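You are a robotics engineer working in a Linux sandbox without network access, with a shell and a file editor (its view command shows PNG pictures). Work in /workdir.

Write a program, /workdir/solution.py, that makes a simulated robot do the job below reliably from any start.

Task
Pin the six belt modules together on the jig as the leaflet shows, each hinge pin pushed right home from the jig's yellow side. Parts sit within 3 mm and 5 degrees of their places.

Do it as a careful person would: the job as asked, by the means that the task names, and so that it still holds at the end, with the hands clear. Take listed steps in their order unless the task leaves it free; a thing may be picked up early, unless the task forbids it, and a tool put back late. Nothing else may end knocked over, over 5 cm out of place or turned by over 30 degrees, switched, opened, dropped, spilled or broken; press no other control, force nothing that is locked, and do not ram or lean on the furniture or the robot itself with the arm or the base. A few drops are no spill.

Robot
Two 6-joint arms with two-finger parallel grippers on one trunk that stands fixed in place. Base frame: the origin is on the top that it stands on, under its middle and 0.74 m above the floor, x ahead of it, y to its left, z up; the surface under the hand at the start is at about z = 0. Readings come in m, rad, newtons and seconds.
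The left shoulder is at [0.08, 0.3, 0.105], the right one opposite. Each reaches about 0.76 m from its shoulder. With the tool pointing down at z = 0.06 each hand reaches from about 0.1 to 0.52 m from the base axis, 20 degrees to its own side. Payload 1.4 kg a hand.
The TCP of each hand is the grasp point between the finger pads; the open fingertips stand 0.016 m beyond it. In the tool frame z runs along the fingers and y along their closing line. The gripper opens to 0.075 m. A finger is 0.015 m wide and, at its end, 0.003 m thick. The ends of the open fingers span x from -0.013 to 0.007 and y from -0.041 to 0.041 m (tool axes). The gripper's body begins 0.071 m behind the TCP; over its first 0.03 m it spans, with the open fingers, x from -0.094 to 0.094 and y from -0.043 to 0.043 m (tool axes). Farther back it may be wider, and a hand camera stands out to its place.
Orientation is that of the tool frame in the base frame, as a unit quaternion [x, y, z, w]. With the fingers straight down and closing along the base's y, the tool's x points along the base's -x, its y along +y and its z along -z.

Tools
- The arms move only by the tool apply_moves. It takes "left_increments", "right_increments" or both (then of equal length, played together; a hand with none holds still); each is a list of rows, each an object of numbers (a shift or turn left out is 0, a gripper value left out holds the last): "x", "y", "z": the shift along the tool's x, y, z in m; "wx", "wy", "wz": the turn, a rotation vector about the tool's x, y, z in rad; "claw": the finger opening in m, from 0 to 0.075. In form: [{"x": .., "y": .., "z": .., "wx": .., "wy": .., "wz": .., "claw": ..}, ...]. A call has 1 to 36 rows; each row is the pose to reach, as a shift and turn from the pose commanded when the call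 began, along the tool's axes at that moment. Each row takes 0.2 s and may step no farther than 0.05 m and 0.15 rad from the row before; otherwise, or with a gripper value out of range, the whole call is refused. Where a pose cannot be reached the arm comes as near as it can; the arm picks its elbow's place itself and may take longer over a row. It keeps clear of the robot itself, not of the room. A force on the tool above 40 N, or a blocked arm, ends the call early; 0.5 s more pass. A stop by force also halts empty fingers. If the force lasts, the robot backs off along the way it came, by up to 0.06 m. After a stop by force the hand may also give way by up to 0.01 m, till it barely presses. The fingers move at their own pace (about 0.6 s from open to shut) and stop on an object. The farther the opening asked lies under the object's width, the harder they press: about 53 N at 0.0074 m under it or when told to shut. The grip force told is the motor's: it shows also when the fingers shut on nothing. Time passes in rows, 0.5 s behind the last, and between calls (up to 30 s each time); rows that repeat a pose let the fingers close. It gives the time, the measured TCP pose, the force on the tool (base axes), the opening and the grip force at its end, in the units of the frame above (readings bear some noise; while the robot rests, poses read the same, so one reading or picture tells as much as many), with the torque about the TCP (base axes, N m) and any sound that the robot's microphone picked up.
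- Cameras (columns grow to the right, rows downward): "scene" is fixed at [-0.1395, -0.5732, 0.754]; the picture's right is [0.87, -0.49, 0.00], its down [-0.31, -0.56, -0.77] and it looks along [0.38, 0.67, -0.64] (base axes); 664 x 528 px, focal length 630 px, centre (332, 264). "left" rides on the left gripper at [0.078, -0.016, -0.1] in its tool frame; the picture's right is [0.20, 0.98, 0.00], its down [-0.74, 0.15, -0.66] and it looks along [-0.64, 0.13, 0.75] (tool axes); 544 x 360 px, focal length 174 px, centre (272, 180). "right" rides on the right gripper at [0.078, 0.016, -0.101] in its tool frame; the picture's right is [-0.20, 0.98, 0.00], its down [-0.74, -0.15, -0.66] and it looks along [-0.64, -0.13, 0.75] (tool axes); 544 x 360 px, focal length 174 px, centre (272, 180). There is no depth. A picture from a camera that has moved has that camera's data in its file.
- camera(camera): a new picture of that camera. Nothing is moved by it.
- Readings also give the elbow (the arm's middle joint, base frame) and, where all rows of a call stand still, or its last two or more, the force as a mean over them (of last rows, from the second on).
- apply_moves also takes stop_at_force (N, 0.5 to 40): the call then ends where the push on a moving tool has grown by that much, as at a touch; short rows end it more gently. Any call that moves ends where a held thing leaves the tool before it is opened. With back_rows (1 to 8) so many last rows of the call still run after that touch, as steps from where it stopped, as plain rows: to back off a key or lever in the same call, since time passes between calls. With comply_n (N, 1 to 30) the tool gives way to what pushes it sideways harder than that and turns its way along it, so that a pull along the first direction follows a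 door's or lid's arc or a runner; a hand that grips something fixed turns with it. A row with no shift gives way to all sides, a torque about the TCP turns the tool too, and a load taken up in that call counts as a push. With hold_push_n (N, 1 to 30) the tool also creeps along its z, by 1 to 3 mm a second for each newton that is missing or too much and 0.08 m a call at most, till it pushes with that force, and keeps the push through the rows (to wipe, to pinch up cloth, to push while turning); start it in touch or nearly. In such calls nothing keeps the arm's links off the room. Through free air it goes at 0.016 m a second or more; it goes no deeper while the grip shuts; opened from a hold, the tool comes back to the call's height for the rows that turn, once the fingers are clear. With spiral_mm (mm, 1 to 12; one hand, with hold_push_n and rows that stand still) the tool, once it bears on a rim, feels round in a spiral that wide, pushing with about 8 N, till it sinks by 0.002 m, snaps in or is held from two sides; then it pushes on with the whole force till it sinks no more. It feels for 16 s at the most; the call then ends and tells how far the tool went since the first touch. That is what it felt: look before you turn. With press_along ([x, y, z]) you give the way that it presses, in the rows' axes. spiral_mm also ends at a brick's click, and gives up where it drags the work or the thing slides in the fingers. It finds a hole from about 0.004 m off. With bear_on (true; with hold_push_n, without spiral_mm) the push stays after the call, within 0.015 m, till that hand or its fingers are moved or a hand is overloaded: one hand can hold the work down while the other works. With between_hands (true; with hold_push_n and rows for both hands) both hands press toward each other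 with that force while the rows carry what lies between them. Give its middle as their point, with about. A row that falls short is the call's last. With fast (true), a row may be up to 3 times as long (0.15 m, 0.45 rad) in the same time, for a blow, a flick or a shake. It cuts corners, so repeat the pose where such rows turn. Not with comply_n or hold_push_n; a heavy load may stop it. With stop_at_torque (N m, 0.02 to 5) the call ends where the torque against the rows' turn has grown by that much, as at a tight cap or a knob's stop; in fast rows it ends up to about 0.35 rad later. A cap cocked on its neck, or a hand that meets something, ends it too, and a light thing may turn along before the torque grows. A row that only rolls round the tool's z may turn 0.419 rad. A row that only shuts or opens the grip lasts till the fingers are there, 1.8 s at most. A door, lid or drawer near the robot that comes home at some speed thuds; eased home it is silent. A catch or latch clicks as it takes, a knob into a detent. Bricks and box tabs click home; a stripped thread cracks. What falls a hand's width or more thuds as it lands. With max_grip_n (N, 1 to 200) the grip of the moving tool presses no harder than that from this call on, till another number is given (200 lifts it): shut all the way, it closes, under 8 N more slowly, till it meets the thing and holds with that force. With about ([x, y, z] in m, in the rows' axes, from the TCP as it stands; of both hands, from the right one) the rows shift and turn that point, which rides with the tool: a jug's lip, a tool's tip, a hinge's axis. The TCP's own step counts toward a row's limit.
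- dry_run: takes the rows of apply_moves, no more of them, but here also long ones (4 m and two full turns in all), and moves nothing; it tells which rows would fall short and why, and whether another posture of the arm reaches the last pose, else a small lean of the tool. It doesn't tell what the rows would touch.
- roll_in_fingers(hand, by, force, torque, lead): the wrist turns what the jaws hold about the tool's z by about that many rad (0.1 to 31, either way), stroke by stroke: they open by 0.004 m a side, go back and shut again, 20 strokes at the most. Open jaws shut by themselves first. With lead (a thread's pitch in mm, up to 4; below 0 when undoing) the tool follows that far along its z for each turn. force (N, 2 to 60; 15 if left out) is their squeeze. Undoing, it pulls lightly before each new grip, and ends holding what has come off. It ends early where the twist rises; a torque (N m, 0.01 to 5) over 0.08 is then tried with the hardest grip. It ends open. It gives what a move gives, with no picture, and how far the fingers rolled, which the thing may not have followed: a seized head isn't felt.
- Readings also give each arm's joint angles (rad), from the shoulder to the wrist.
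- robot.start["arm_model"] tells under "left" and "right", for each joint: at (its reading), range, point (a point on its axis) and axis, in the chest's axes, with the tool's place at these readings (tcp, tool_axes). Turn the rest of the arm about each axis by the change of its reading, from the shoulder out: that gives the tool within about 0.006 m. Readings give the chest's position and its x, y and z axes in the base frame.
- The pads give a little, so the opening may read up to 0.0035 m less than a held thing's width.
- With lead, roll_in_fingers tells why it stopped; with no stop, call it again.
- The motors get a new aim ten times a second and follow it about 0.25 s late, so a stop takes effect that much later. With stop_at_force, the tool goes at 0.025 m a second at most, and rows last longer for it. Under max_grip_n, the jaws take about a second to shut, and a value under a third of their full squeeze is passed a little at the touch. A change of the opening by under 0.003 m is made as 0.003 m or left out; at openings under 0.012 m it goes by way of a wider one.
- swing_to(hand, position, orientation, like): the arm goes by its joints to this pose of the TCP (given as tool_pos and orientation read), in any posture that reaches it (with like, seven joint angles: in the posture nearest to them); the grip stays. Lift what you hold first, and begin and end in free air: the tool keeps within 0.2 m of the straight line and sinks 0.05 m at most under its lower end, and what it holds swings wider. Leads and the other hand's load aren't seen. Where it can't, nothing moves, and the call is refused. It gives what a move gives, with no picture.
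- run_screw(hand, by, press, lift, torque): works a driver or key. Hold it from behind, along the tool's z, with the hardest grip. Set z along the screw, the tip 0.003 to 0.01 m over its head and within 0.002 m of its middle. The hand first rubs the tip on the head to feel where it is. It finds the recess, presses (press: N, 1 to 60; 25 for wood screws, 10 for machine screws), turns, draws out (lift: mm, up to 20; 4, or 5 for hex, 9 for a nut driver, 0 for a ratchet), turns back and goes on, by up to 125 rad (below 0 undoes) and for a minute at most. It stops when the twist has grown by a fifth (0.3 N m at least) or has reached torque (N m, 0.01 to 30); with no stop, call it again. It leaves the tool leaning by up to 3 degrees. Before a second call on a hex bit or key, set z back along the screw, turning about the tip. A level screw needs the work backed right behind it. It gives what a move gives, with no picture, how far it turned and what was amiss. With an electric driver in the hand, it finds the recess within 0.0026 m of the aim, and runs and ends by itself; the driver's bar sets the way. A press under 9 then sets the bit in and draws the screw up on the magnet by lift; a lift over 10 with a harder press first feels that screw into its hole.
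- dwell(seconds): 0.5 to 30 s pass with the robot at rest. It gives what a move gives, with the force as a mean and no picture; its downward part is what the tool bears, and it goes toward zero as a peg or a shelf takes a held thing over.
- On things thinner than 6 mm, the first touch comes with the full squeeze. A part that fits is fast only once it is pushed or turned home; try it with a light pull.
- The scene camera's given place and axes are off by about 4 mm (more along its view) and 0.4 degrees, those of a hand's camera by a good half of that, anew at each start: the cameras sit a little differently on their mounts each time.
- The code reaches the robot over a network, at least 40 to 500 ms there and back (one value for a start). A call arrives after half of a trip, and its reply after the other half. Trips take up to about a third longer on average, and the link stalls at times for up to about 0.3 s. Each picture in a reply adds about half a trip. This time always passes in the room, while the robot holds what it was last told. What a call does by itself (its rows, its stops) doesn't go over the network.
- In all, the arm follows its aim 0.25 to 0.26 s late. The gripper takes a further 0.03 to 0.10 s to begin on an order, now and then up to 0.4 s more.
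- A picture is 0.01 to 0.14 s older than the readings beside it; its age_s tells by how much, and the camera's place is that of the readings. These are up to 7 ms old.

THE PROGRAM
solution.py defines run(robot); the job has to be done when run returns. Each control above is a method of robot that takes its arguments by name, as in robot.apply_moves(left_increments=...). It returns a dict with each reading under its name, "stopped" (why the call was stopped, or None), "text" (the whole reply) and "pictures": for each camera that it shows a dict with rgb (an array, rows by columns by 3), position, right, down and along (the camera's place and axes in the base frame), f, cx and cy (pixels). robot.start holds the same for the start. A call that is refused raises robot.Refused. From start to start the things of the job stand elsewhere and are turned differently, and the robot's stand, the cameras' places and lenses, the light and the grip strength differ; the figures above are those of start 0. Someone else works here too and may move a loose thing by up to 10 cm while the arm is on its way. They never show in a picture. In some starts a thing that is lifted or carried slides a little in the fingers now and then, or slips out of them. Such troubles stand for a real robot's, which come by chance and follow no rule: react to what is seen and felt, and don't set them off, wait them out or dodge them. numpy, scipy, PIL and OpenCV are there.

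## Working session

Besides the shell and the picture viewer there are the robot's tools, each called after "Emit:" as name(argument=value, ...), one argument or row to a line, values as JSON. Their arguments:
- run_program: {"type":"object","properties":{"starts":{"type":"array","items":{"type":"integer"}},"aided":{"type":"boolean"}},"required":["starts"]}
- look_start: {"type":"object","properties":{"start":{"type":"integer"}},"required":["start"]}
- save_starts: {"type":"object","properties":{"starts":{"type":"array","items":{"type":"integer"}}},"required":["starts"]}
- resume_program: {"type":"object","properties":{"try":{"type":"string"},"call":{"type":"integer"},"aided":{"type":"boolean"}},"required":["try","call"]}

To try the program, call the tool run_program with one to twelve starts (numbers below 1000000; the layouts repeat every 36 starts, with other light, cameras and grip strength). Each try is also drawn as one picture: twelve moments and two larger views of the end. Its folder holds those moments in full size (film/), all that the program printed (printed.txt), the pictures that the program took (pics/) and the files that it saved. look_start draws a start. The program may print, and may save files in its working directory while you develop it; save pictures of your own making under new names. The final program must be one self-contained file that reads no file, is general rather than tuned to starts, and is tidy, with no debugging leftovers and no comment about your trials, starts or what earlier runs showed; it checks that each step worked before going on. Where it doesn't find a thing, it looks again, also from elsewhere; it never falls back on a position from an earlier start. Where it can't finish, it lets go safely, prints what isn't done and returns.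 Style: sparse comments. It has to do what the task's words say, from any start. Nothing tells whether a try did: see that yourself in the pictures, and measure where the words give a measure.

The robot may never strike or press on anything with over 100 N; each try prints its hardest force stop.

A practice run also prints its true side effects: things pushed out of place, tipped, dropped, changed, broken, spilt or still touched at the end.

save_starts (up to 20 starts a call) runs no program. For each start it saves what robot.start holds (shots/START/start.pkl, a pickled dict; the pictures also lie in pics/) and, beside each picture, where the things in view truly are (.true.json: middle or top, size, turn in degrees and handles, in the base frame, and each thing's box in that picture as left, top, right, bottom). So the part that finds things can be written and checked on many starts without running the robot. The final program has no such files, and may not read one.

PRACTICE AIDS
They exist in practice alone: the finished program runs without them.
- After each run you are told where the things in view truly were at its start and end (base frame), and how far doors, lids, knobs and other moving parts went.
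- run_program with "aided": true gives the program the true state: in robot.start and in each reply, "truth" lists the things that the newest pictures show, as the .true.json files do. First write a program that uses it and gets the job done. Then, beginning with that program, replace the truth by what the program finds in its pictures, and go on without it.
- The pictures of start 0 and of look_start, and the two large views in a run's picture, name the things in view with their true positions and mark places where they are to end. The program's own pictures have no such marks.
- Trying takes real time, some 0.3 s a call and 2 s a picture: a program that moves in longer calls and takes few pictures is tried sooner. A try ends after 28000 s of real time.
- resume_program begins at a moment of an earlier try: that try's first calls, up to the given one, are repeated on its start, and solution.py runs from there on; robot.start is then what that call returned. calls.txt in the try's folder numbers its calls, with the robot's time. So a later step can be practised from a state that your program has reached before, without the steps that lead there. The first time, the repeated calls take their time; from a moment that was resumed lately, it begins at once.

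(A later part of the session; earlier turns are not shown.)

```bash
cd /workdir && cat src/h_plan.py
```

```text
# ---------------------------------------------------------------- ways to hold and to push

FINGERTIP = 14.5 * MM * Z
FINGER_RIM = skin(SHAPES["finger+"].solids[:1], .5 * MM)
ABOVE = 18 * MM                     # at this height over its seat a module clears its neighbours
LET_GO = np.array([22, 28, 34, 38]) * MM    # how far from home a pin may be left to the push


def holding(tip, yaw, tilt=0.0):
    """The tool's pose in a part's axes: the fingertip at a place, turned about the vertical, then about the pads' axis."""
    return pose(tip, rot(yaw * Z) @ DOWN @ rot(tilt * Y)) @ pose(-FINGERTIP)


def raised(T, height):
    return pose(height * Z) @ T


def drawn(T, distance):
    return T @ pose(-distance * Z)


def afloat(tools, height):
    """Lifts tool poses until the fingertips are this far above the table."""
    tips = np.vstack([(FINGER_RIM + 6 * MM * Y) * [1, side, 1] for side in (1, -1)])
    lift = np.maximum(height - carry(tools, tips)[..., 2].min(-1), 0)
    return tools + np.multiply.outer(lift, pose(Z) - pose())


def hover(T):
    return drawn(raised(T, ABOVE), 40 * MM)


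def pusher(yaw, half, slope, lean, roll):
    """Shut fingers behind a pin's head, by the half width and the slope of their leading side."""
    slant = max(slope - lean, 0)
    edge = pose([-PIN_HALF - 11 * MM * np.tan(slant), 0, -5 * MM], rot(-lean * Y))
    return turned(roll * X) @ edge @ holding(-half * X, yaw), 4 * slant ** 2 + .3 * (lean ** 2 + roll ** 2)


def pin_grip(yaw, tilt, depth, head):
    """On a pin's head or its shaft, clear of the cradle's lugs between them; costly if the pads get little of it."""
    grip = holding(np.zeros(3), yaw, tilt)
    grip = raised(grip, -depth - carry(grip, FINGER_RIM)[:, 2].min())
    x, _, z = carry(grip, FINGER_RIM).T
    low, under = x[z < 2.5 * MM], x[z < -1 * MM]
    if head:
        shift = min(PIN_NECK - (2 if yaw else 3.5) * MM - low.max(), HEAD_MIDDLE - (under.min() + under.max()) / 2)
        under = np.clip(under + shift, -PIN_HALF, PIN_NECK)
    else:
        shift = max(-11 * MM - low.min(), PIN_NECK + 2 * MM - x[z < 7 * MM].min())
    return pose(shift * X) @ grip, tilt ** 2 + 3 * ramp(np.ptp(under), 8 * MM, 2.5 * MM) ** 2 + .7 * (depth < 6 * MM) + 3 * (not head)


def table_of(choices):
    return tuple(map(np.array, zip(*choices)))


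Handling = collections.namedtuple("Handling", "grips prices turns turn_prices shut wide leans yaws")
MODULE = Handling(*table_of((holding([0, 0, -2.5 * MM], yaw, tilt), 2 * tilt ** 2 + abs(np.cos(yaw)))
                            for yaw in degrees(0, 270, 90) for tilt in degrees(-48, 48, 6)),
                  *table_of((turned(yaw * Z), 3 * bool(yaw)) for yaw in degrees(-12, 12, 12)),
                  54 * MM, 71 * MM, pose(MODULE_HALF_HEIGHT * Z)[None], degrees(0, 300, 60))
PIN = Handling(*table_of(pin_grip(yaw, tilt, depth * MM, head) for depth, head in ((7.5, True), (5, True), (7.5, False), (3.8, False))
                         for yaw, most in ((0, 24), (np.pi, 40)) for tilt in degrees(-40, most, 8)),
               *table_of((turned(roll * X), 1.5 * roll ** 2 + 9 * roll ** 4) for roll in degrees(-60, 60, 20)),
               12 * MM, 24 * MM,
               np.array([pose([PIN_HALF, 0, 2.2 * MM], rot((PIN_SLOPE + lean) * Y)) @ pose(-PIN_HALF * X) for lean in degrees(0, 60, 20)]),
               degrees(0, 315, 45))
HANDLING = {WHITE: MODULE, BLUE: MODULE, ORANGE: PIN}
ROLLS = table_of((turned(roll * X), .5 * roll ** 2) for roll in degrees(-70, 70, 10))
PUSHERS = table_of(pusher(yaw, half * MM, slope, lean, roll) for lean in degrees(-30, 40, 10) for roll in degrees(-75, 75, 15)
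                   for yaw, half, slope in ((0, 5.8, .73), (np.pi / 2, 2.7, .17), (np.pi, 6, 0), (-np.pi / 2, 2.7, .17)))
OUTLOOKS = table_of((turned(yaw * Z) @ pose(R=DOWN @ rot(tilt * Y)) @ pose([-.02, 0, -.12]), tilt ** 2)
                    for yaw in degrees(0, 330, 30) for tilt in degrees(-40, 40, 20))


# ---------------------------------------------------------------- choosing among them

def cheapest(costs):
    return costs.min(), np.unravel_index(costs.argmin(), costs.shape)


class Ways:
    """The ways (arm, variant, grip) to pass a row of stations (tool poses, opening), and how awkward each is."""

    def __init__(self, scene, stations, extra, ignore=()):
        self.scene, self.stations, self.rehearsed = scene, stations, set()
        self.costs = np.array([self.rate(arm, ignore) for arm in scene.arms]) + extra if stations else extra

    def rate(self, arm, ignore):
        qs = np.array([joints_for(arm.hand, tools.reshape(-1, 4, 4)) for tools, _ in self.stations])
        spare = np.minimum(slack(qs - arm.bias.value), np.nan_to_num(qs[..., 2]) - .36).min(0)
        good = spare > .025
        room = np.ones((3, len(good)))
        for q, (_, width) in zip(qs[::-1], self.stations[::-1]):
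            if good.any():
                room[:, good] = np.minimum(arm.room(q[good], width, ignore=ignore, alone=True), room[:, good])
                good &= (room.T > [2 * MM, .3 * MM, 12 * MM]).all(1)
        stretch = ramp(np.nan_to_num(qs[..., 2]).min(0), 1.1, .4)
        cost = 2 * ramp(spare, .15, 0) ** 2 + stretch ** 2 + ramp(room.T, np.array([.025, .003, .06]), 0) ** 2 @ [3, 1, 4]
        return np.where(good, cost, np.inf).reshape(self.stations[0][0].shape[:2])

    def works(self, way):
        """Asks the robot whether it would go along; if not, the way is struck out."""
        if self.stations and way not in self.rehearsed:
            self.rehearsed.add(way)
            arm = self.scene.arms[way[0]]
            self.scene.make_way(arm)
            first, *rest = (arm.posture(tools[way[1:]]) for tools, _ in self.stations)
            beyond = [q + side * SHIVER[0] for q in rest for side in (0, 1, -1)]
            try:
                arm.route(first, max(width for _, width in self.stations), beyond)
            except Trouble:
                self.costs[way] = np.inf
                log('   refused', arm.hand, way[1:])
        return np.isfinite(self.costs[way])


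def settle(chains, patience=80):
    """The cheapest chain of legs that works, as (cost, chain, ways). The Ways of one leg share arm and grip."""
    def choice(chain):
        total, picks = len(chain) - 1, []
        for leg in chain:
            cost, (a, k) = cheapest(sum(ways.costs.min(1) for ways in leg))
            total += cost
            picks += [(a, ways.costs[a, :, k].argmin(), k) for ways in leg]
        return total, chain, picks

    for _ in range(patience * bool(chains)):
        cost, chain, picks = min(map(choice, chains), key=lambda found: found[0])
        if np.isinf(cost):
            break
        if all(ways.works(way) for ways, way in zip(sum(chain, []), picks)):
            return cost, chain, picks
    return np.inf, None, None


Plan = collections.namedtuple("Plan", "part arm turn grip variant site")


class Planner:
    def __init__(self, scene):
        self.scene, self.rng, self.unrest = scene, np.random.default_rng(0), 0.0

    def ways(self, stations, extra=0.0, ignore=()):
        ways = Ways(self.scene, stations, extra, ignore)
        ways.costs += self.unrest * self.rng.random(ways.costs.shape[::2])[:, None]
        return ways

    def single(self, stations, extra, ignore=()):
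        """The best (cost, arm, number) among tool poses, the nearer to where the arm stands the better."""
        ways = self.ways([(tools[None], width) for tools, width in stations], extra, ignore)
        for costs, arm in zip(ways.costs, self.scene.arms):
            costs += .08 * np.nan_to_num(norm(joints_for(arm.hand, stations[0][0]) - arm.q))
        cost, _, picks = settle([[[ways]]])
        return (cost, self.scene.arms[picks[0][0]], picks[0][2]) if picks else (cost, None, None)

    def at_rest(self, part, tools, extra=0.0):
        """Ways to take or leave a part with the tool at these poses (variant, grip)."""
        handling = HANDLING[part.kind]
        stations = [(hover(tools), handling.wide), (raised(tools, ABOVE), handling.wide), (tools, handling.shut), (tools, handling.wide)]
        return self.ways(stations, extra, [part])

    def pushing(self, number, out, pins=()):
        home, behind = (self.scene.hinge(number, d) @ PUSHERS[0] for d in (0, out + 5 * MM))
        return self.single([(raised(behind, ABOVE), 0), (behind, 0), (home, 0)], PUSHERS[1], pins)

    def feeding(self, number, grips, prices):
        """Ways to start a pin into its hinge; the variants are where it is let go and how the hand is rolled."""
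        tools = ROLLS[0][:, None] @ grips
        front = np.concatenate([self.scene.hinge(number, ENTRY + 5 * MM) @ tools] * len(LET_GO))
        end = np.concatenate([self.scene.hinge(number, out) @ tools for out in LET_GO])
        stations = [(raised(front, ABOVE), 12 * MM), (front, 12 * MM), (drawn(end, 14 * MM), 18 * MM), (end, 18 * MM)]
        return self.ways(stations, (prices[:, None] + ROLLS[1]).reshape(-1, 1))

    def clearings(self, part):
        """Free places on the table among the things of the job, the nearest to the jig first."""
        scene = self.scene
        spots = np.array([(x, scene.jig.place[1] + y, 12 * MM) for x in np.arange(.15, .56, .05) for y in np.arange(-.48, .5, .06)])
        spots = spots[(scene.elbow_room(spots, part) > .06) & (norm(spots - BASES[:, None]).min(0) > .13)]
        return spots[np.argsort(norm(spots - scene.jig.place) - np.minimum(norm(spots - BASES[:, None]).min(0), .25))]

    def sites(self, part, spots):
        return [level(*spot[:2], 0, yaw) for spot in spots for yaw in HANDLING[part.kind].yaws]

    def laying(self, part, site, grips):
        """Ways to lay a part down: flat, or on a slant if it has swung in the fingers."""
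        leans = HANDLING[part.kind].leans[:None if len(grips) == 1 else 1]
        return self.at_rest(part, afloat(site @ leans[:, None] @ grips, 3 * MM), 2. * np.arange(len(leans))[:, None])

    def resting_place(self, part):
        """Where and on which slant the hand that holds a part can lay it down."""
        holding = Ways(self.scene, [], self.holder(part))
        sites = {self.laying(part, site, inv(part.value)[None]): site for site in self.sites(part, self.clearings(part)[:20])}
        _, chain, picks = settle([[[holding, ways]] for ways in sites])
        if not chain:
            raise NoWay("there is no place to lay a part down")
        return sites[chain[0][1]], picks[1][1]

    def holder(self, part):
        return np.where([[[arm is part.parent]] for arm in self.scene.arms], 0, np.inf)

    def carry_plan(self, parts, giving, regrip):
        """Which hand takes which part how: straight to its place, or else to the table for another grip."""
        arms, handling = self.scene.arms, HANDLING[parts[0].kind]
        held = [part for part in parts if part.parent in arms]
        if held:
            grips = inv(held[0].value)[None]
            takings = {held[0]: Ways(self.scene, [], self.holder(held[0]))}
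        else:
            grips, prices = handling.grips, handling.prices + handling.turn_prices[:, None]
            takings = {part: self.at_rest(part, (part.pose @ handling.turns)[:, None] @ grips, prices) for part in parts}
        takings = {part: ways for part, ways in takings.items() if np.isfinite(ways.costs).any()}
        onward = giving(handling.grips) if takings and (regrip or not held) else None
        direct = giving(grips) if held else onward
        chains = [[[ways, direct]] for part, ways in takings.items() if part not in regrip]
        cost, chain, picks = settle(chains)
        sites = {}
        if takings and cost > 4:
            part, taking = min(takings.items(), key=lambda item: item[1].costs.min())
            onward, spots = onward or giving(handling.grips), self.clearings(part)
            for batch in np.array_split(spots, len(spots) // 5 + 1):
                for site in self.sites(part, batch):
                    putting = self.laying(part, site, grips)
                    if np.isfinite(putting.costs.min(1) + taking.costs.min(1)).any():
                        retaking = self.at_rest(part, site @ handling.leans[:1, None] @ handling.grips, handling.prices)
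                        chains.append([[taking, putting], [retaking, onward]])
                        sites[putting] = site
                cost, chain, picks = settle(chains)
                if chain:
                    break
        if not chain:
            raise NoWay("no hand can bring a part to its place")
        (a, turn, k), (_, variant, _) = picks[:2]
        part, site = next(part for part, ways in takings.items() if ways is chain[0][0]), sites.get(chain[0][1])
        log('PLAN', part.kind, part.place * 1e3, arms[a].hand, round(cost, 2), 'turn', turn, 'grip', k, 'variant', variant, 'rest', None if site is None else site[:3, 3] * 1e3, [tuple(map(int, p)) for p in picks[2:]])
        return Plan(part, arms[a], handling.turns[turn], grips[k], variant, site)


FLIPS = np.array([pose(), turned(np.pi * Z)])
BASES = np.array([OFFSETS[0], OFFSETS[0] * [1, -1, 1]])
```

```bash
cd /workdir && cat src/i_job.py
```

```text
# ---------------------------------------------------------------- the job

HOME = 1.5 * MM
PADS = pose(FINGERTIP - 5 * MM * Z)


def squared(T, axis):
    """A part's pose in the hand after the pads have centred it and pressed one of its axes into line."""
    turn = np.cross(T[:3, axis], Y * np.sign(T[1, axis]))
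    return pose(T[:3, 3] * [1, 0, 1], rot(turn) @ T[:3, :3])


class Job:
    def __init__(self, robot):
        self.scene = Scene(robot)
        self.planner = Planner(self.scene)
        self.arms, self.jig, self.rack = self.scene.arms, self.scene.jig, self.scene.rack
        self.unsure = set()     # parts whose pose between the pads is not to be trusted

    def travel(self, arm, T, claw=None):
        self.scene.make_way(arm)
        arm.travel(T, claw)

    # -- looking

    def look(self, arm, *needed):
        """Takes a picture and fits the load, the fixtures in view and the bodies that have to be seen."""
        scene = self.scene
        view = scene.view(arm)
        if arm.load:
            self.check_load(arm, view)
        for body in dict.fromkeys((self.jig, self.rack, *needed)):
            if (body in needed or scene.shown(view, body) > .3) and not scene.fit(view, body) and body in needed:
                arm.play.doubt(2 * PLAY)
                if not scene.fit(view, body, .45, 1000):
                    body.present = body in (self.jig, self.rack)
                    raise Trouble("something is not where it was")
        return view

    def check_load(self, arm, view):
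        """Follows a part that has slid or swung between the pads."""
        scene, load = self.scene, arm.load
        if arm.width < MM:
            raise Trouble("a part slipped out of the fingers")
        is_pin, across = load.kind == ORANGE, abs(load.value[1, :3])
        least, sigma = .35 if is_pin else .5, np.r_[4 * MM * (1 - across), .15 * across]
        marks = np.array([HEAD_MIDDLE * X, PIN_NECK * X]) if is_pin else load.shape.corners
        saved, before = scene.save(), view.project(carry(load.pose, marks))
        load.doubt(sigma)
        found = scene.fit(view, load, least, 800)
        slid = norm(view.project(carry(load.pose, marks)) - before).mean()
        log('   load', found, round(slid, 2))
        if slid < 2.2 and (found or not is_pin and (scene.matches(view, load) or 1) > .45):
            scene.restore(saved)
            if not is_pin:
                scene.fit(view, load, least, 0)
            return
        if not found:
            guesses = [(view, PADS @ turned(swing * Y) @ inv(PADS) @ load.value) for swing in degrees(-60, 60, 15)]
            swung = scene.best(load, guesses, sigma * [.5, .5, .5, 1, 1, 1], least)
            log('   swung', bool(swung), gap(saved[1][scene.unknowns.index(load)]['value'], load.value) * 1e3)
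        if load not in self.unsure and (is_pin or not found):
            self.unsure.add(load)
            raise Trouble("a part is not in the fingers as it was")

    def aim(self, arm, target, body, tolerance, turn=.012, point=np.zeros(3)):
        """Brings a point of the tool to where it is at a pose that depends on what is seen."""
        for _ in range(6):
            arm.slide(target(), settle=True)
            view = self.look(arm, body)
            miss = gap(arm.pose @ pose(point), target() @ pose(point))
            log('   miss', miss * 1e3)
            if (abs(miss[:3]) < tolerance).all() and norm(miss[3:]) < turn:
                break
        return view

    def observe(self, place, earlier=()):
        """A hand's picture of a place from close by, from another side than the earlier eyes."""
        tools, prices = pose(place) @ OUTLOOKS[0], OUTLOOKS[1]
        for eye in earlier:
            prices = prices + 3 * ramp(norm(carry(tools, MOUNT[:3, 3]) - eye), .14, .04)
        _, arm, k = self.planner.single([(tools, OPEN)], prices)
        if arm is None:
            raise Trouble("no hand can look there")
        self.travel(arm, tools[k], None if arm.load else OPEN)
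        return self.look(arm)

    # -- taking and leaving

    def take(self, plan):
        part, arm, handling = plan.part, plan.arm, HANDLING[plan.part.kind]
        anchor, is_pin = part.parent or part, part.kind == ORANGE

        def tool():
            return part.pose @ plan.turn @ plan.grip

        def check(view):
            if is_pin and (self.scene.matches(view, part) or 1) < .5:
                part.present = False
                raise Trouble("a pin is not where it was")

        if not part.parent:
            part.doubt(spread(2 * MM, 0, 0, .02))
        self.travel(arm, hover(tool()), handling.wide)
        check(self.look(arm, anchor))
        if is_pin:
            check(self.aim(arm, lambda: drawn(tool(), 18 * MM), anchor, 1.5 * MM, .02))
        else:
            self.aim(arm, lambda: raised(tool(), ABOVE), anchor, 3 * MM, .04)
        arm.slide(tool(), speed=.03 if is_pin else .06)
        short = norm(arm.trim(tool(), .8 * MM if is_pin else 1.5 * MM, 3))
        if short > 5 * MM:
            part.present = False
            raise Trouble("the fingers met something beside a part")
        if is_pin:
            check(self.look(arm, anchor))
        log('   at part', gap(arm.pose, tool()) * 1e3)
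        self.close_on(part, arm, plan)
        arm.slide(raised(arm.pose, ABOVE), hover(arm.pose))
        self.look(arm)

    def close_on(self, part, arm, plan):
        before, axis = arm.pose, abs(plan.grip[:2, 1]).argmax()
        width, sigma = 55.2 * MM, np.r_[1.5 * MM - 1.1 * MM * np.eye(3)[axis], .006 + .024 * np.eye(3)[axis]]
        askew = part.kind != ORANGE and plan.turn[0, 0] < .99
        if part.kind == ORANGE:
            width = 12 * MM if carry(plan.grip, FINGERTIP)[0] < PIN_NECK else 5.4 * MM
            sigma = [.8 * MM, .2 * MM, .8 * MM, 0, .01, .004]
        arm.grip(0.0)
        log('   width', arm.width)
        if not width - 3.8 * MM < arm.width < width + 5 * MM * askew:
            part.present = False
            raise Trouble("the fingers did not close on the part")
        self.unsure.discard(part)
        if askew or part.kind == ORANGE and not part.parent and head_of(part.pose)[2] > 7.5 * MM:
            self.unsure.add(part)
        part.put(squared(inv(nudged(before, gap(before, arm.pose) / 2)) @ part.pose @ plan.turn, axis), sigma, arm)

    def release(self, arm, part, T, sigma, parent=None):
        here = arm.pose
        part.put(T, sigma, parent)
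        self.unsure.discard(part)
        arm.grip(min(arm.width + 14 * MM, 68 * MM))
        arm.slide(raised(here, ABOVE), hover(here))

    def set_down(self, arm, part, site, lean):
        leans = HANDLING[part.kind].leans
        self.travel(arm, hover(site @ leans[lean] @ inv(part.value)))
        self.look(arm)
        tool = afloat(raised(site @ leans[lean] @ inv(part.value), -MM), .5 * MM)
        arm.slide(raised(tool, ABOVE), tool, speed=.04)
        arm.trim(tool, [1, 1, MM], 2)
        self.release(arm, part, site @ leans[0], [3 * MM, 5 * MM, .1 * MM, .001, .002, .08])

    def bring(self, parts, giving):
        """Takes one of the parts in hand; gives the plan, or None if the part needs another grip."""
        plan = self.planner.carry_plan(parts, giving, self.unsure)
        if plan.part.parent is not plan.arm:
            self.take(plan)
        if plan.site is not None:
            self.set_down(plan.arm, plan.part, plan.site, plan.variant)
        elif plan.part not in self.unsure:
            return plan

    # -- modules

    def place_module(self, number, failures):
        loose = [m for m in self.scene.modules if m.kind == BELT[number] and m.present and m.parent is not self.jig]
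        if not loose:
            raise Trouble("no module of this kind is to be seen")
        goals = self.jig.pose @ seat(number) @ FLIPS
        plan = self.bring(loose, lambda grips: self.planner.at_rest(loose[0], goals[:, None] @ grips))
        if plan:
            self.seat_module(plan.arm, plan.part, number, FLIPS[plan.variant])

    def seat_module(self, arm, module, number, flip):
        def target(height, aside=0.0):
            return self.jig.pose @ pose([aside, 0, height]) @ seat(number) @ flip @ inv(module.value)

        self.travel(arm, hover(target(0)))
        self.look(arm, self.jig)
        for aside in np.array([0, 0, .8, -.8]) * MM:
            self.aim(arm, lambda: target(ABOVE, aside), self.jig, np.array([.45, .7, 1.2]) * MM)
            for height, allowed in ((10 * MM, 3 * MM), (-1.5 * MM, 2.5 * MM)):
                arm.slide(target(height, aside), speed=.02)
                short = -arm.trim(target(height, aside), [1, 1, allowed], 2)[2]
                log('   seat', height, gap(arm.pose, target(height)) * 1e3)
                if short > allowed:
                    break
            else:
                self.release(arm, module, seat(number), SEATED, self.jig)
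                return self.check_seat(self.look(arm, self.jig), module, number)
            arm.slide(target(ABOVE, aside))
            module.doubt(spread(MM, MM, .015, .015))
            self.look(arm, self.jig)
        self.unsure.add(module)
        raise Trouble("a module does not go down on its peg")

    def check_seat(self, view, module, number):
        saved = self.scene.save()
        module.doubt(spread(2 * MM, 3 * MM, .08, .05))
        found = self.scene.fit(view, module, .5, 600)
        off = gap(seat(number), module.value)
        log('   seated', found, off * 1e3)
        if not found or norm(off[:3]) > 4 * MM or norm(off[3:]) > .11:
            module.put(module.pose, spread(MM, MM, .03, .03))
            module.present = found
            raise Trouble("a module does not sit on its peg")
        self.scene.restore(saved)

    # -- pins

    def pin_hinge(self, number, failures):
        scene, planner = self.scene, self.planner
        pin = scene.on_jig(scene.pins, HINGES[number])
        if pin is None:
            loose = [p for p in scene.pins if p.present and p.parent is not self.jig]
            if not loose:
                raise Trouble("no pin is to be seen")
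            prices = np.array([3 * ramp(out, 22 * MM, 38 * MM) ** 2 + planner.pushing(number, out)[0] / 2 for out in LET_GO])
            plan = self.bring(loose, lambda grips: planner.feeding(number, grips, prices))
            if not plan:
                return
            pin, (depth, roll) = plan.part, divmod(plan.variant, len(ROLLS[0]))
            self.feed_pin(plan.arm, pin, number, ROLLS[0][roll], LET_GO[depth])
        self.push_pin(pin, number, failures)

    def feed_pin(self, arm, pin, number, roll, depth):
        scene = self.scene

        def target(out, aside=np.zeros(3)):
            return pose(aside) @ scene.hinge(number, out) @ roll @ inv(pin.value)

        self.travel(arm, raised(target(ENTRY + 5 * MM), ABOVE))
        self.look(arm, self.jig)
        for aside in np.array([(0, 0, 0), (0, 0, 0), (0, 0, 1.8), (0, 0, -1.8)]) * MM:
            self.aim(arm, lambda: target(ENTRY + 5 * MM, aside), self.jig, np.array([1.5, .7, .7]) * MM, .015, carry(pin.value, PIN_HALF * X))
            with contextlib.suppress(Trouble):
                for out in np.linspace(ENTRY + MM, depth, round((ENTRY - depth) / (4 * MM)) + 1):
                    arm.inch(target(out, aside))
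                    if out + 3 * MM < scene.out(pin, number) < ENTRY - 8 * MM:
                        arm.press(target(out, aside), 3 * self.jig.pose[:3, 0])
                    log('   fed', round(out * 1e3), gap(pin.pose @ pose(PIN_HALF * X), scene.hinge(number, out) @ pose(PIN_HALF * X))[:3] * 1e3)
                    if scene.out(pin, number) > out + 4 * MM:
                        break
                self.look(arm, self.jig)
            log('   fed to', scene.out(pin, number) * 1e3)
            if arm.width > MM and scene.out(pin, number) < 42 * MM:
                here = arm.pose
                scene.hang(pin, number, scene.out(pin, number))
                self.unsure.discard(pin)
                arm.grip(max(arm.width + 8 * MM, 14 * MM))
                arm.slide(drawn(here, 14 * MM), raised(drawn(here, 14 * MM), 20 * MM))
                return self.check_pin(self.look(arm, self.jig), pin, number)
            arm.slide(pose((scene.out(pin, number) - ENTRY - 6 * MM) * self.jig.pose[:3, 0]) @ arm.pose, speed=.03)
            if pin in self.unsure:
                break
        self.unsure.add(pin)
        raise Trouble("a pin does not find its hole")

    def check_pin(self, view, pin, number):
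        """Measures how far a pin stands out of its hinge."""
        scene = self.scene
        pin.doubt([3 * MM, 0, 0, 0, 0, 0])
        scene.fit(view, pin, .3, 400)
        match = scene.matches(view, pin)
        log('   pin out', scene.out(pin, number) * 1e3, match, (head_of(pin.pose) - head_of(scene.hinge(number, scene.out(pin, number)))) * 1e3)
        if match is not None and match < .5:
            pin.present = False
            raise Trouble("a pin is not in its hinge")

    def push_pin(self, pin, number, failures):
        scene = self.scene
        cost, arm, k = self.planner.pushing(number, scene.out(pin, number), [pin])
        if arm is None:
            raise NoWay("no hand can get behind a pin")
        log('PUSH', number, arm.hand, round(cost, 2), 'lean', k // 44 * 10 - 30, 'roll', k // 4 % 11 * 15 - 75, 'yaw', k % 4 * 90)
        start = max(scene.out(pin, number), MM) + 5 * MM

        def tool(out):
            stray = head_of(pin.pose) - head_of(scene.hinge(number, scene.out(pin, number)))
            return pose(stray * min(out / (start - 5 * MM), 1) ** 2) @ scene.hinge(number, out) @ PUSHERS[0][k]

        self.travel(arm, raised(tool(start), ABOVE), 0.0)
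        self.look(arm, self.jig)
        self.aim(arm, lambda: tool(start), self.jig, 1.2 * MM, .03)
        for out in np.linspace(start, 0, int(start / (4 * MM)) + 2)[1:]:
            arm.inch(tool(out))
        log('   pushed', gap(arm.pose, tool(0)) * 1e3)
        arm.press(arm.pose, min(8 + 5 * failures, 25) * self.jig.pose[:3, 0])
        out = max(gap(arm.pose, tool(0))[:3] @ self.jig.pose[:3, 0], 0)
        scene.hang(pin, number, out)
        back = tool(out + 5 * MM)
        arm.slide(back, raised(back, ABOVE), raised(back, 2 * ABOVE))
        arm.grip(45 * MM)
        self.check_pin(self.look(arm, self.jig), pin, number)
        if scene.out(pin, number) > HOME:
            raise Trouble("a pin does not go home")

    # -- the whole

    def todo(self):
        """The open steps, in the leaflet's order; pins only once all modules are on."""
        scene = self.scene
        steps = [(f"module {n + 1} is not on the jig", self.place_module, n)
                 for n, y in enumerate(PEGS) if not scene.on_jig(scene.modules, y)]
        unfinished = bool(steps)
        for n in np.argsort([norm(carry(self.jig.pose, y * Y) - BASES).min() for y in HINGES]):
            pin = scene.on_jig(scene.pins, HINGES[n])
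            if unfinished or pin is None or scene.out(pin, n) > HOME:
                steps.append((f"pin {n + 1} is not home", None if unfinished else self.pin_hinge, n))
        return steps

    def inspect(self):
        """Looks over every module on the jig and every pin in it."""
        scene = self.scene
        for numbers in ((0, 1), (2, 3), (4, 5)):
            view = self.observe(carry(self.jig.pose, seat(numbers[0])[:3, 3] - [.01, HINGES[1] / 2, 0]))
            for n in numbers:
                if module := scene.on_jig(scene.modules, PEGS[n]):
                    self.check_seat(view, module, n)
                if n < len(HINGES) and (pin := scene.on_jig(scene.pins, HINGES[n])):
                    self.check_pin(view, pin, n)

    def back_off(self, arm):
        """Takes a hand out of the work."""
        for _ in range(3):
            if arm.pose[2, 3] > .085:
                return
            with contextlib.suppress(Trouble):
                if not arm.load and arm.width > MM:
                    arm.grip(min(arm.width + 9 * MM, OPEN))
                arm.slide(drawn(arm.pose, 10 * MM), raised(drawn(arm.pose, 10 * MM), .09 - arm.pose[2, 3]))

    def recover(self):
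        for arm in self.arms:
            if (part := arm.load) and arm.width < MM:
                self.unsure.discard(part)
                part.put(part.pose, np.zeros(6))
                part.present = False
            self.back_off(arm)
        self.search()

    def examine(self, place):
        views = [self.observe(place)]
        if any(not pin.present for pin in self.scene.pins):
            views += [self.observe(place, [views[0].camera.place]), self.scene.view()]
        self.scene.survey(views)

    def search(self):
        """Looks for whatever has gone astray: first where it last was, then all around."""
        scene = self.scene
        for part in scene.lost:
            if part.kind in HANDLING and part.place.any() and not part.present:
                with contextlib.suppress(Trouble):
                    self.examine(part.place * [1, 1, .3])
        for headings, reach in (((1.25, .5, -.25, -1.), 0.0), ((-.8, -1.4), 0.0), ((1.6, .9, .1, -.6, -1.4), .3)):
            if scene.lost:
                views = scene.look_around(headings, reach)
                for _, eye, ray in scene.stray_heads(views)[:2]:
                    if any(not pin.present for pin in scene.pins) and self.rack.present:
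                        scene.now()
                        with contextlib.suppress(Trouble):
                            self.examine(eye + ray * (.02 - eye[2]) / ray[2])
                scene.now()

    def start(self):
        for arm in self.arms:
            arm.go([arm.q - [0, .15, 0, 0, 0, 0], lookout(arm.q[0])])
        self.search()
        if not (self.jig.present and self.rack.present):
            raise Trouble("the jig or the pin rack is not to be seen")

    def work(self):
        self.start()
        attempts, failures = collections.Counter(), collections.Counter()
        while True:
            steps = [step for step in self.todo() if step[1] and attempts[step[0]] < 10]
            name, step, number = steps[0] if steps else ("inspection", None, None)
            checkpoint(self, name)
            attempts[name] += 1
            self.planner.unrest = .4 * failures[name]
            try:
                if step:
                    step(number, failures[name])
                elif attempts[name] > 3:
                    break
                else:
                    self.inspect()
                    if not any(step[1] and attempts[step[0]] < 10 for step in self.todo()):
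                        break
            except Trouble as why:
                log('TROUBLE', name, why)
                failures[name] += 1
                attempts[name] += 4 * isinstance(why, NoWay)
                with contextlib.suppress(Trouble):
                    self.recover()

    def finish(self):
        """Lays down whatever is still held, takes the hands away and tells what is left undone."""
        for arm in self.arms:
            with contextlib.suppress(Trouble):
                self.back_off(arm)
                if arm.load:
                    self.set_down(arm, arm.load, *self.planner.resting_place(arm.load))
            with contextlib.suppress(Trouble):
                arm.park()
        left = [name for name, _, _ in self.todo()]
        print("Not done: " + "; ".join(left) if left else "The belt is pinned.")
```

```bash
cd /workdir && cat src/g_scene.py
```

```text
# ---------------------------------------------------------------- finding things

def level(x, y, z, yaw=0.0):
    return pose([x, y, z], rot(yaw * Z))


def lookout(heading, reach=0.0):
    return np.array([heading, -.35 + reach, 1.87 - 1.6 * reach, 1.42 + .2 * reach, np.pi / 2, 0])


def seat(number):
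    return pose([0, PEGS[number], BELT_HEIGHT])


def head_of(T):
    return carry(T, HEAD_MIDDLE * X)


LYING = spread(20 * MM, .1 * MM, .001, .15)
CRADLED = np.array([1.2 * MM, .7 * MM, .3 * MM, 0, .004, .012])
SEATED = np.array([.4 * MM, .4 * MM, .1 * MM, .003, .003, .012])
HINGED = np.array([2 * MM, .5 * MM, .5 * MM, 0, 0, 0])
PIN_SLOPE = .068                    # of a pin that lies on the table
ENTRY = PIN_HALF - PIN_NECK         # how far a pin is from home when its tip meets the belt
PARKINGS = [lookout(heading, .35) for heading in np.linspace(-1.5, 0, 11)]


class Scene(World):
    def __init__(self, robot):
        super().__init__()
        self.robot, self.samples = robot, {}
        for hand in SIDE:
            Arm(self, robot, hand)
        shot = robot.start["pictures"]["scene"]
        axes = Rotation.from_matrix(np.stack([shot["right"], shot["down"], shot["along"]], 1)).as_matrix()
        self.camera = Body(self, None, pose(shot["position"], axes), spread(4 * MM, 6 * MM, .006, .006))
        self.jig, self.rack, self.leaflet = map(self.missing, ("jig", "rack", "leaflet"))
        self.modules = [self.missing(colour) for colour in BELT]
        self.pins = [self.missing(ORANGE) for _ in HINGES]

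    def missing(self, kind):
        body = Body(self, kind, pose(), np.zeros(6))
        body.present = False
        return body

    def view(self, arm=None):
        name = arm.hand if arm else "scene"
        picture = self.robot.camera(camera=name)["pictures"][name]
        samples = self.samples.setdefault(name, [])
        samples += [picture["rgb"]][:len(samples) < 4]
        return View(self, arm.camera if arm else self.camera, picture, table_colour(samples))

    def now(self):
        for arm in self.arms:
            arm.assume(*arm.latest)

    def family(self, body):
        return [body] + [b for b in self.bodies if b.parent is body]

    def on_jig(self, parts, y):
        return next((p for p in parts if p.present and p.parent is self.jig and abs(p.value[1, 3] - y) < .015), None)

    def hinge(self, number, out=0.0):
        """The pose of a pin in a hinge, so far short of home."""
        module = self.on_jig(self.modules, PEGS[number])
        mouth = carry(module.value if module else seat(number), [-BELT_HALF_WIDTH, HINGES[0] - PEGS[0], 0])
        return self.jig.pose @ pose(mouth - (PIN_NECK + out) * X)

    def out(self, pin, number):
        return -carry(inv(self.hinge(number)), pin.place)[0]

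    def hang(self, pin, number, out):
        """Puts a pin into a hinge; the further it stands out, the more it sags and sways about the mouth."""
        play, mouth = MM / max(ENTRY - 6 * MM - out, 8 * MM), (PIN_NECK + out) * X
        sag = pose(mouth) @ turned(-play * Y) @ pose(-mouth)
        pin.put(inv(self.jig.pose) @ self.hinge(number, out) @ sag, HINGED, self.jig)
        pin.rock(mouth, [0, .7 * play, play])

    def make_way(self, arm):
        for other in self.arms:
            if other is not arm:
                other.park()

    def inward(self, points):
        """How far points are inside the space over the bench, which has the jig at its middle."""
        x, y = self.jig.place[:2] if self.jig.present else (0, 0)
        half = .72 * self.jig.present
        return np.min([max(x + .46, .56) - points[..., 0], max(y + half, .47) - points[..., 1], points[..., 1] - min(y - half, -.47)], 0)

    def fit(self, view, body, least=.62, tries=250):
        """Updates the belief from a picture if the body shows in it about where expected."""
        saved = self.save()
        score = Fit(view, self.family(body)).run(tries)
        if score < least:
            self.restore(saved)
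        return score >= least

    def best(self, body, guesses, sigma, least=.5, tries=250):
        """Fits the body from several guesses (view, pose) and keeps the best outcome."""
        saved, winner = self.save(), None
        for view, T in guesses:
            view.recall()
            body.put(T, sigma, body.parent if body.present else None)
            score = Fit(view, self.family(body)).run(tries) * (.85 + .15 * ramp(self.shown(view, body), .1, .7))
            if score > least:
                least, winner = score, (view, self.save())
            self.restore(saved)
        if winner:
            winner[0].recall()
            self.restore(winner[1])
        return winner and winner[0]

    def confirm(self, body, views, first):
        for view in sorted(views, key=lambda view: -self.shown(view, body)):
            if view is not first and self.shown(view, body) > .4:
                self.fit(view, body, tries=800)

    def shown(self, view, body):
        """The share of a body that a picture should show."""
        view.recall()
        seen = carry(inv(view.camera.pose) @ body.pose, body.shape.points[::10])
        uv = view.pixels(seen)
        return np.mean((seen[:, 2] > .02) & view.inside(uv) & view.at(view.beyond_gripper([body]), uv))

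    def blobs(self, views, colour, height, least):
        for view in views:
            view.recall()
            for place, area, table in view.blobs(colour, height, least):
                if table > (.5 if colour == WHITE else .2) and not (self.leaflet.present and self.behind_leaflet(view, place)):
                    yield view, place, area

    def behind_leaflet(self, view, place):
        sight = place - view.camera.place
        return cast([self.leaflet], view.camera.place, unit(sight)[None])[0][0] < norm(sight)

    def nearest_blobs(self, views, colour, height, least):
        """The nearest patch of each picture, those seen largest first."""
        blobs = [max(found, key=lambda blob: -norm(blob[1] - view.camera.place))
                 for view in views for found in [list(self.blobs([view], colour, height, least))] if found]
        return sorted(blobs, key=lambda blob: norm(blob[1] - blob[0].camera.place) / blob[0].focal ** .5)

    def find_jig(self, views):
        guesses = [(view, level(place[0] + 22 * MM, place[1] + y, 0))
                   for view, place, _ in self.nearest_blobs(views, YELLOW, 12 * MM, 1200 * MM ** 2)[:4] for y in HINGES]
        first = self.best(self.jig, guesses, [12 * MM, 15 * MM, 0, 0, 0, .04], .7, 800)
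        if first:
            self.confirm(self.jig, views, first)

    def find_rack(self, views):
        for pin, cradle in zip(self.pins, CRADLES):
            pin.put(pose(cradle), CRADLED, self.rack)
        guesses = [(view, pose(place - cradle - HEAD_MIDDLE * X))
                   for view, place, _ in self.nearest_blobs(views, ORANGE, CRADLES[0, 2], 60 * MM ** 2)[:4] for cradle in CRADLES]
        first = self.best(self.rack, guesses, [6 * MM, 6 * MM, 0, 0, 0, .04], .7, 600)
        if first:
            self.confirm(self.rack, views, first)
        for pin in self.pins:
            pin.present = self.rack.present

    def find_leaflet(self, views):
        """By its foot: paper above, table in front and beyond the ends."""
        along = np.linspace(-.2, .2, 21)
        paper = [(.41 * z, y, z) for y in along for z in (.006, .014)]
        table = [(x, y, 0) for y in along for x in (-.007, -.02)]
        ends = [[(x, side * y, 0) for y in (.22, .235) for x in (-.005, .003)] for side in (1, -1)]
        sides = [[(.41 * z, side * y, z) for y in (.19, .203) for z in (.01, .03)] for side in (1, -1)]
        parts = [(paper, WHITE, 3), (table, TABLE, 3)] + [(p, TABLE, 1) for p in ends] + [(p, WHITE, 1) for p in sides]
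        centre, size = np.array([.42, self.jig.place[1], 0]), np.array([.2, .35, .6])
        for blur, cells in ((3, (41, 29, 17)), (1, (11, 21, 11))):
            grid = centre + size * np.stack(np.meshgrid(*(np.linspace(-1, 1, n) for n in cells)), -1).reshape(-1, 3)
            poses = np.tile(pose(), (len(grid), 1, 1))
            poses[:, :2, 3], poses[:, :3, :3] = grid[:, :2], Rotation.from_rotvec(grid[:, 2:] * Z).as_matrix()
            sums = np.zeros((len(parts), 2, len(grid)))
            for view in views:
                view.recall()
                free, eye = view.beyond_gripper(), inv(view.camera.pose)
                for total, (points, colour, _) in zip(sums, parts):
                    seen = carry(np.float32(eye @ poses), np.float32(points))
                    uv = view.pixels(seen)
                    weight = (seen[..., 2] > .05) * view.inside(uv) * view.at(free, uv) / np.maximum(norm(seen), .3) ** 2
                    total += (weight * view.at(view.soft(blur), uv, colour)).mean(1), weight.mean(1)
            score = np.average(np.log((sums[:, 0] + .4) / (sums[:, 1] + 1)), 0, [part[2] for part in parts])
            centre, size = grid[score.argmax()], 2.5 * size / np.array(cells) * [1, 2, 1]
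        if np.exp(score.max()) > .6:
            self.leaflet.put(level(*centre[:2], 0, centre[2]), np.zeros(6))

    def elbow_room(self, places, but=None):
        """How far places are from the nearest known thing."""
        things = [(b.shape, b.pose) for b in self.bodies if b is not but and not isinstance(b.parent, Arm)]
        return nearness(things, places, .1, table=False)

    def spare(self, place, but=None):
        return self.elbow_room(np.array([[*place[:2], 12 * MM]]), but)[0] > 8 * MM

    def find_module(self, module, views, near=None):
        """Looks for a module of this colour that isn't accounted for, the nearest first."""
        module.present = False
        blobs = [blob for blob in self.blobs(views, module.kind, 14 * MM, 450 * MM ** 2) if blob[2] < 9000 * MM ** 2]
        blobs.sort(key=lambda blob: norm(blob[1] - (blob[0].camera.place if near is None else near)) / blob[0].focal)
        for view, place, _ in blobs:
            if self.spare(place) and (near is None or norm(place - near) < .15):
                guesses = [(view, level(*place[:2], MODULE_HALF_HEIGHT, yaw)) for yaw in np.arange(6) * np.pi / 6]
                if self.best(module, guesses, LYING * [.4, .4, 1, 1, 1, 1], .63) and self.spare(module.place, module):
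                    return True
                module.present = False
        return False

    def stray_heads(self, views):
        """Orange patches that no known pin accounts for, as (view, eye, direction), the closest looks first."""
        heads, sights = [head_of(pin.pose) for pin in self.pins if pin.present], []
        for view, place, _ in self.blobs(views, ORANGE, HEAD_RADIUS, 40 * MM ** 2):
            eye = view.camera.place
            if all(norm(np.cross(head - eye, unit(place - eye))) > 9 * MM for head in heads):
                sights.append((norm(place - eye) / view.focal, view, eye, unit(place - eye)))
        return [sight[1:] for sight in sorted(sights, key=lambda sight: sight[0])]

    def toppled(self, head, yaw):
        """A pin's pose once its shaft has sunk onto whatever is there; None if it has no room."""
        poses = np.array([pose(head, rot(yaw * Z) @ rot(pitch * Y)) for pitch in np.arange(-.6, 1, .02)]) @ pose(-HEAD_MIDDLE * X)
        things = [(b.shape, b.pose) for b in self.bodies if not isinstance(b.parent, Arm)]
        free = nearness(things, carry(poses, np.outer(np.linspace(-15, 30, 10) * MM, X)), .01).min(1) > 1.7 * MM
        return poses[np.flatnonzero(free)[-1]] if free.any() else None

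    def heads(self, views):
        """Places of stray heads that two pictures agree on, each with those pictures."""
        found = []
        for (first, eye, ray), (second, other_eye, other_ray) in itertools.combinations(self.stray_heads(views)[:8], 2):
            across = np.cross(ray, other_ray)
            if first is not second and norm(across) > .25:
                near, _, miss = np.linalg.solve(np.c_[ray, -other_ray, unit(across)], other_eye - eye)
                head = eye + near * ray + miss / 2 * unit(across)
                if abs(miss) < 6 * MM and -.004 < head[2] < .09 and all(norm(head - place) > 8 * MM for place, _ in found):
                    found.append((head, (second, first)))
        return found

    def lairs(self, pin, head):
        """Puts a pin in turn in each way that it could lie with its head here, and tells how likely that way is."""
        for n in range(len(HINGES)):
            out, *aside = carry(inv(self.hinge(n)), head) - HEAD_MIDDLE * X
            if self.on_jig(self.modules, PEGS[n]) and -ENTRY < out < 5 * MM and norm(aside) < 5 * MM - out / 5:
                self.hang(pin, n, -out)
                yield .2
        for cradle in CRADLES:
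            if norm(head_of(self.rack.pose @ pose(cradle)) - head) < 8 * MM:
                pin.put(pose(cradle), CRADLED, self.rack)
                yield .08
        for yaw in degrees(0, 350, 10):
            if head[2] < 11 * MM:
                T = pose([*head[:2], HEAD_RADIUS], rot(yaw * Z) @ rot(PIN_SLOPE * Y)) @ pose(-HEAD_MIDDLE * X)
                pin.put(T, [2 * MM, 3.5 * MM, .2 * MM, 0, .003, .08])
                yield .04
            if head[2] > 8 * MM and (T := self.toppled(head, yaw)) is not None:
                pin.put(T, [2 * MM, 3.5 * MM, 4 * MM, 0, .1, .08])
                yield 0

    def find_pin(self, pin, views):
        pin.present = False
        for head, pair in self.heads(views):
            saved, least, winner = self.save(), .5, None
            for favour in self.lairs(pin, head):
                scores = []
                for view in pair:
                    view.recall()
                    scores.append(Fit(view, [pin]).run(150))
                if np.mean(scores) + favour > least:
                    least, winner = np.mean(scores) + favour, self.save()
                self.restore(saved)
            log('   pin?', head * 1e3, round(least, 2))
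            if winner:
                self.restore(winner)
                log('   found pin', pin.place * 1e3, pin.pose[:3, 0] * 100, pin.parent and pin.parent.kind)
                return

    def matches(self, view, body):
        """How well the picture bears out a part's colour where it should show; None if too little of it should."""
        v, u = np.nonzero(cv2.erode(view.outline(body), np.ones((3, 3))) & view.beyond_gripper([body]))
        bodies = self.bodies
        _, colour, owner = cast(bodies, view.camera.place, view.rays(np.c_[u, v]))
        own = (owner == bodies.index(body)) & (colour == body.kind)
        return view.maps[body.kind][v[own], u[own]].mean() if own.sum() > 20 else None

    @property
    def lost(self):
        return [body for body in (self.jig, self.rack, *self.modules, *self.pins) if not body.present]

    def survey(self, views):
        for body, find in ((self.jig, self.find_jig), (self.rack, self.find_rack), (self.leaflet, self.find_leaflet)):
            if self.jig.present != (body is self.jig) and not body.present:
                find(views)
        for parts, find in ((self.modules, self.find_module), (self.pins, self.find_pin)):
            for part in parts:
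                if not part.present and self.rack.present:
                    find(part, views)
        self.now()

    def look_around(self, headings, reach):
        views = []
        for arm in self.arms:
            for q in filter(arm.indoors, (lookout(heading, reach) for heading in headings)):
                with contextlib.suppress(Trouble):
                    self.make_way(arm)
                    arm.go(arm.route(q, OPEN), BRISK, None if arm.load else OPEN)
                    views.append(self.view(arm))
                    Fit(views[-1], arm.fingers).run()
        self.make_way(None)
        views.append(self.view())
        self.survey(views)
        return views
```

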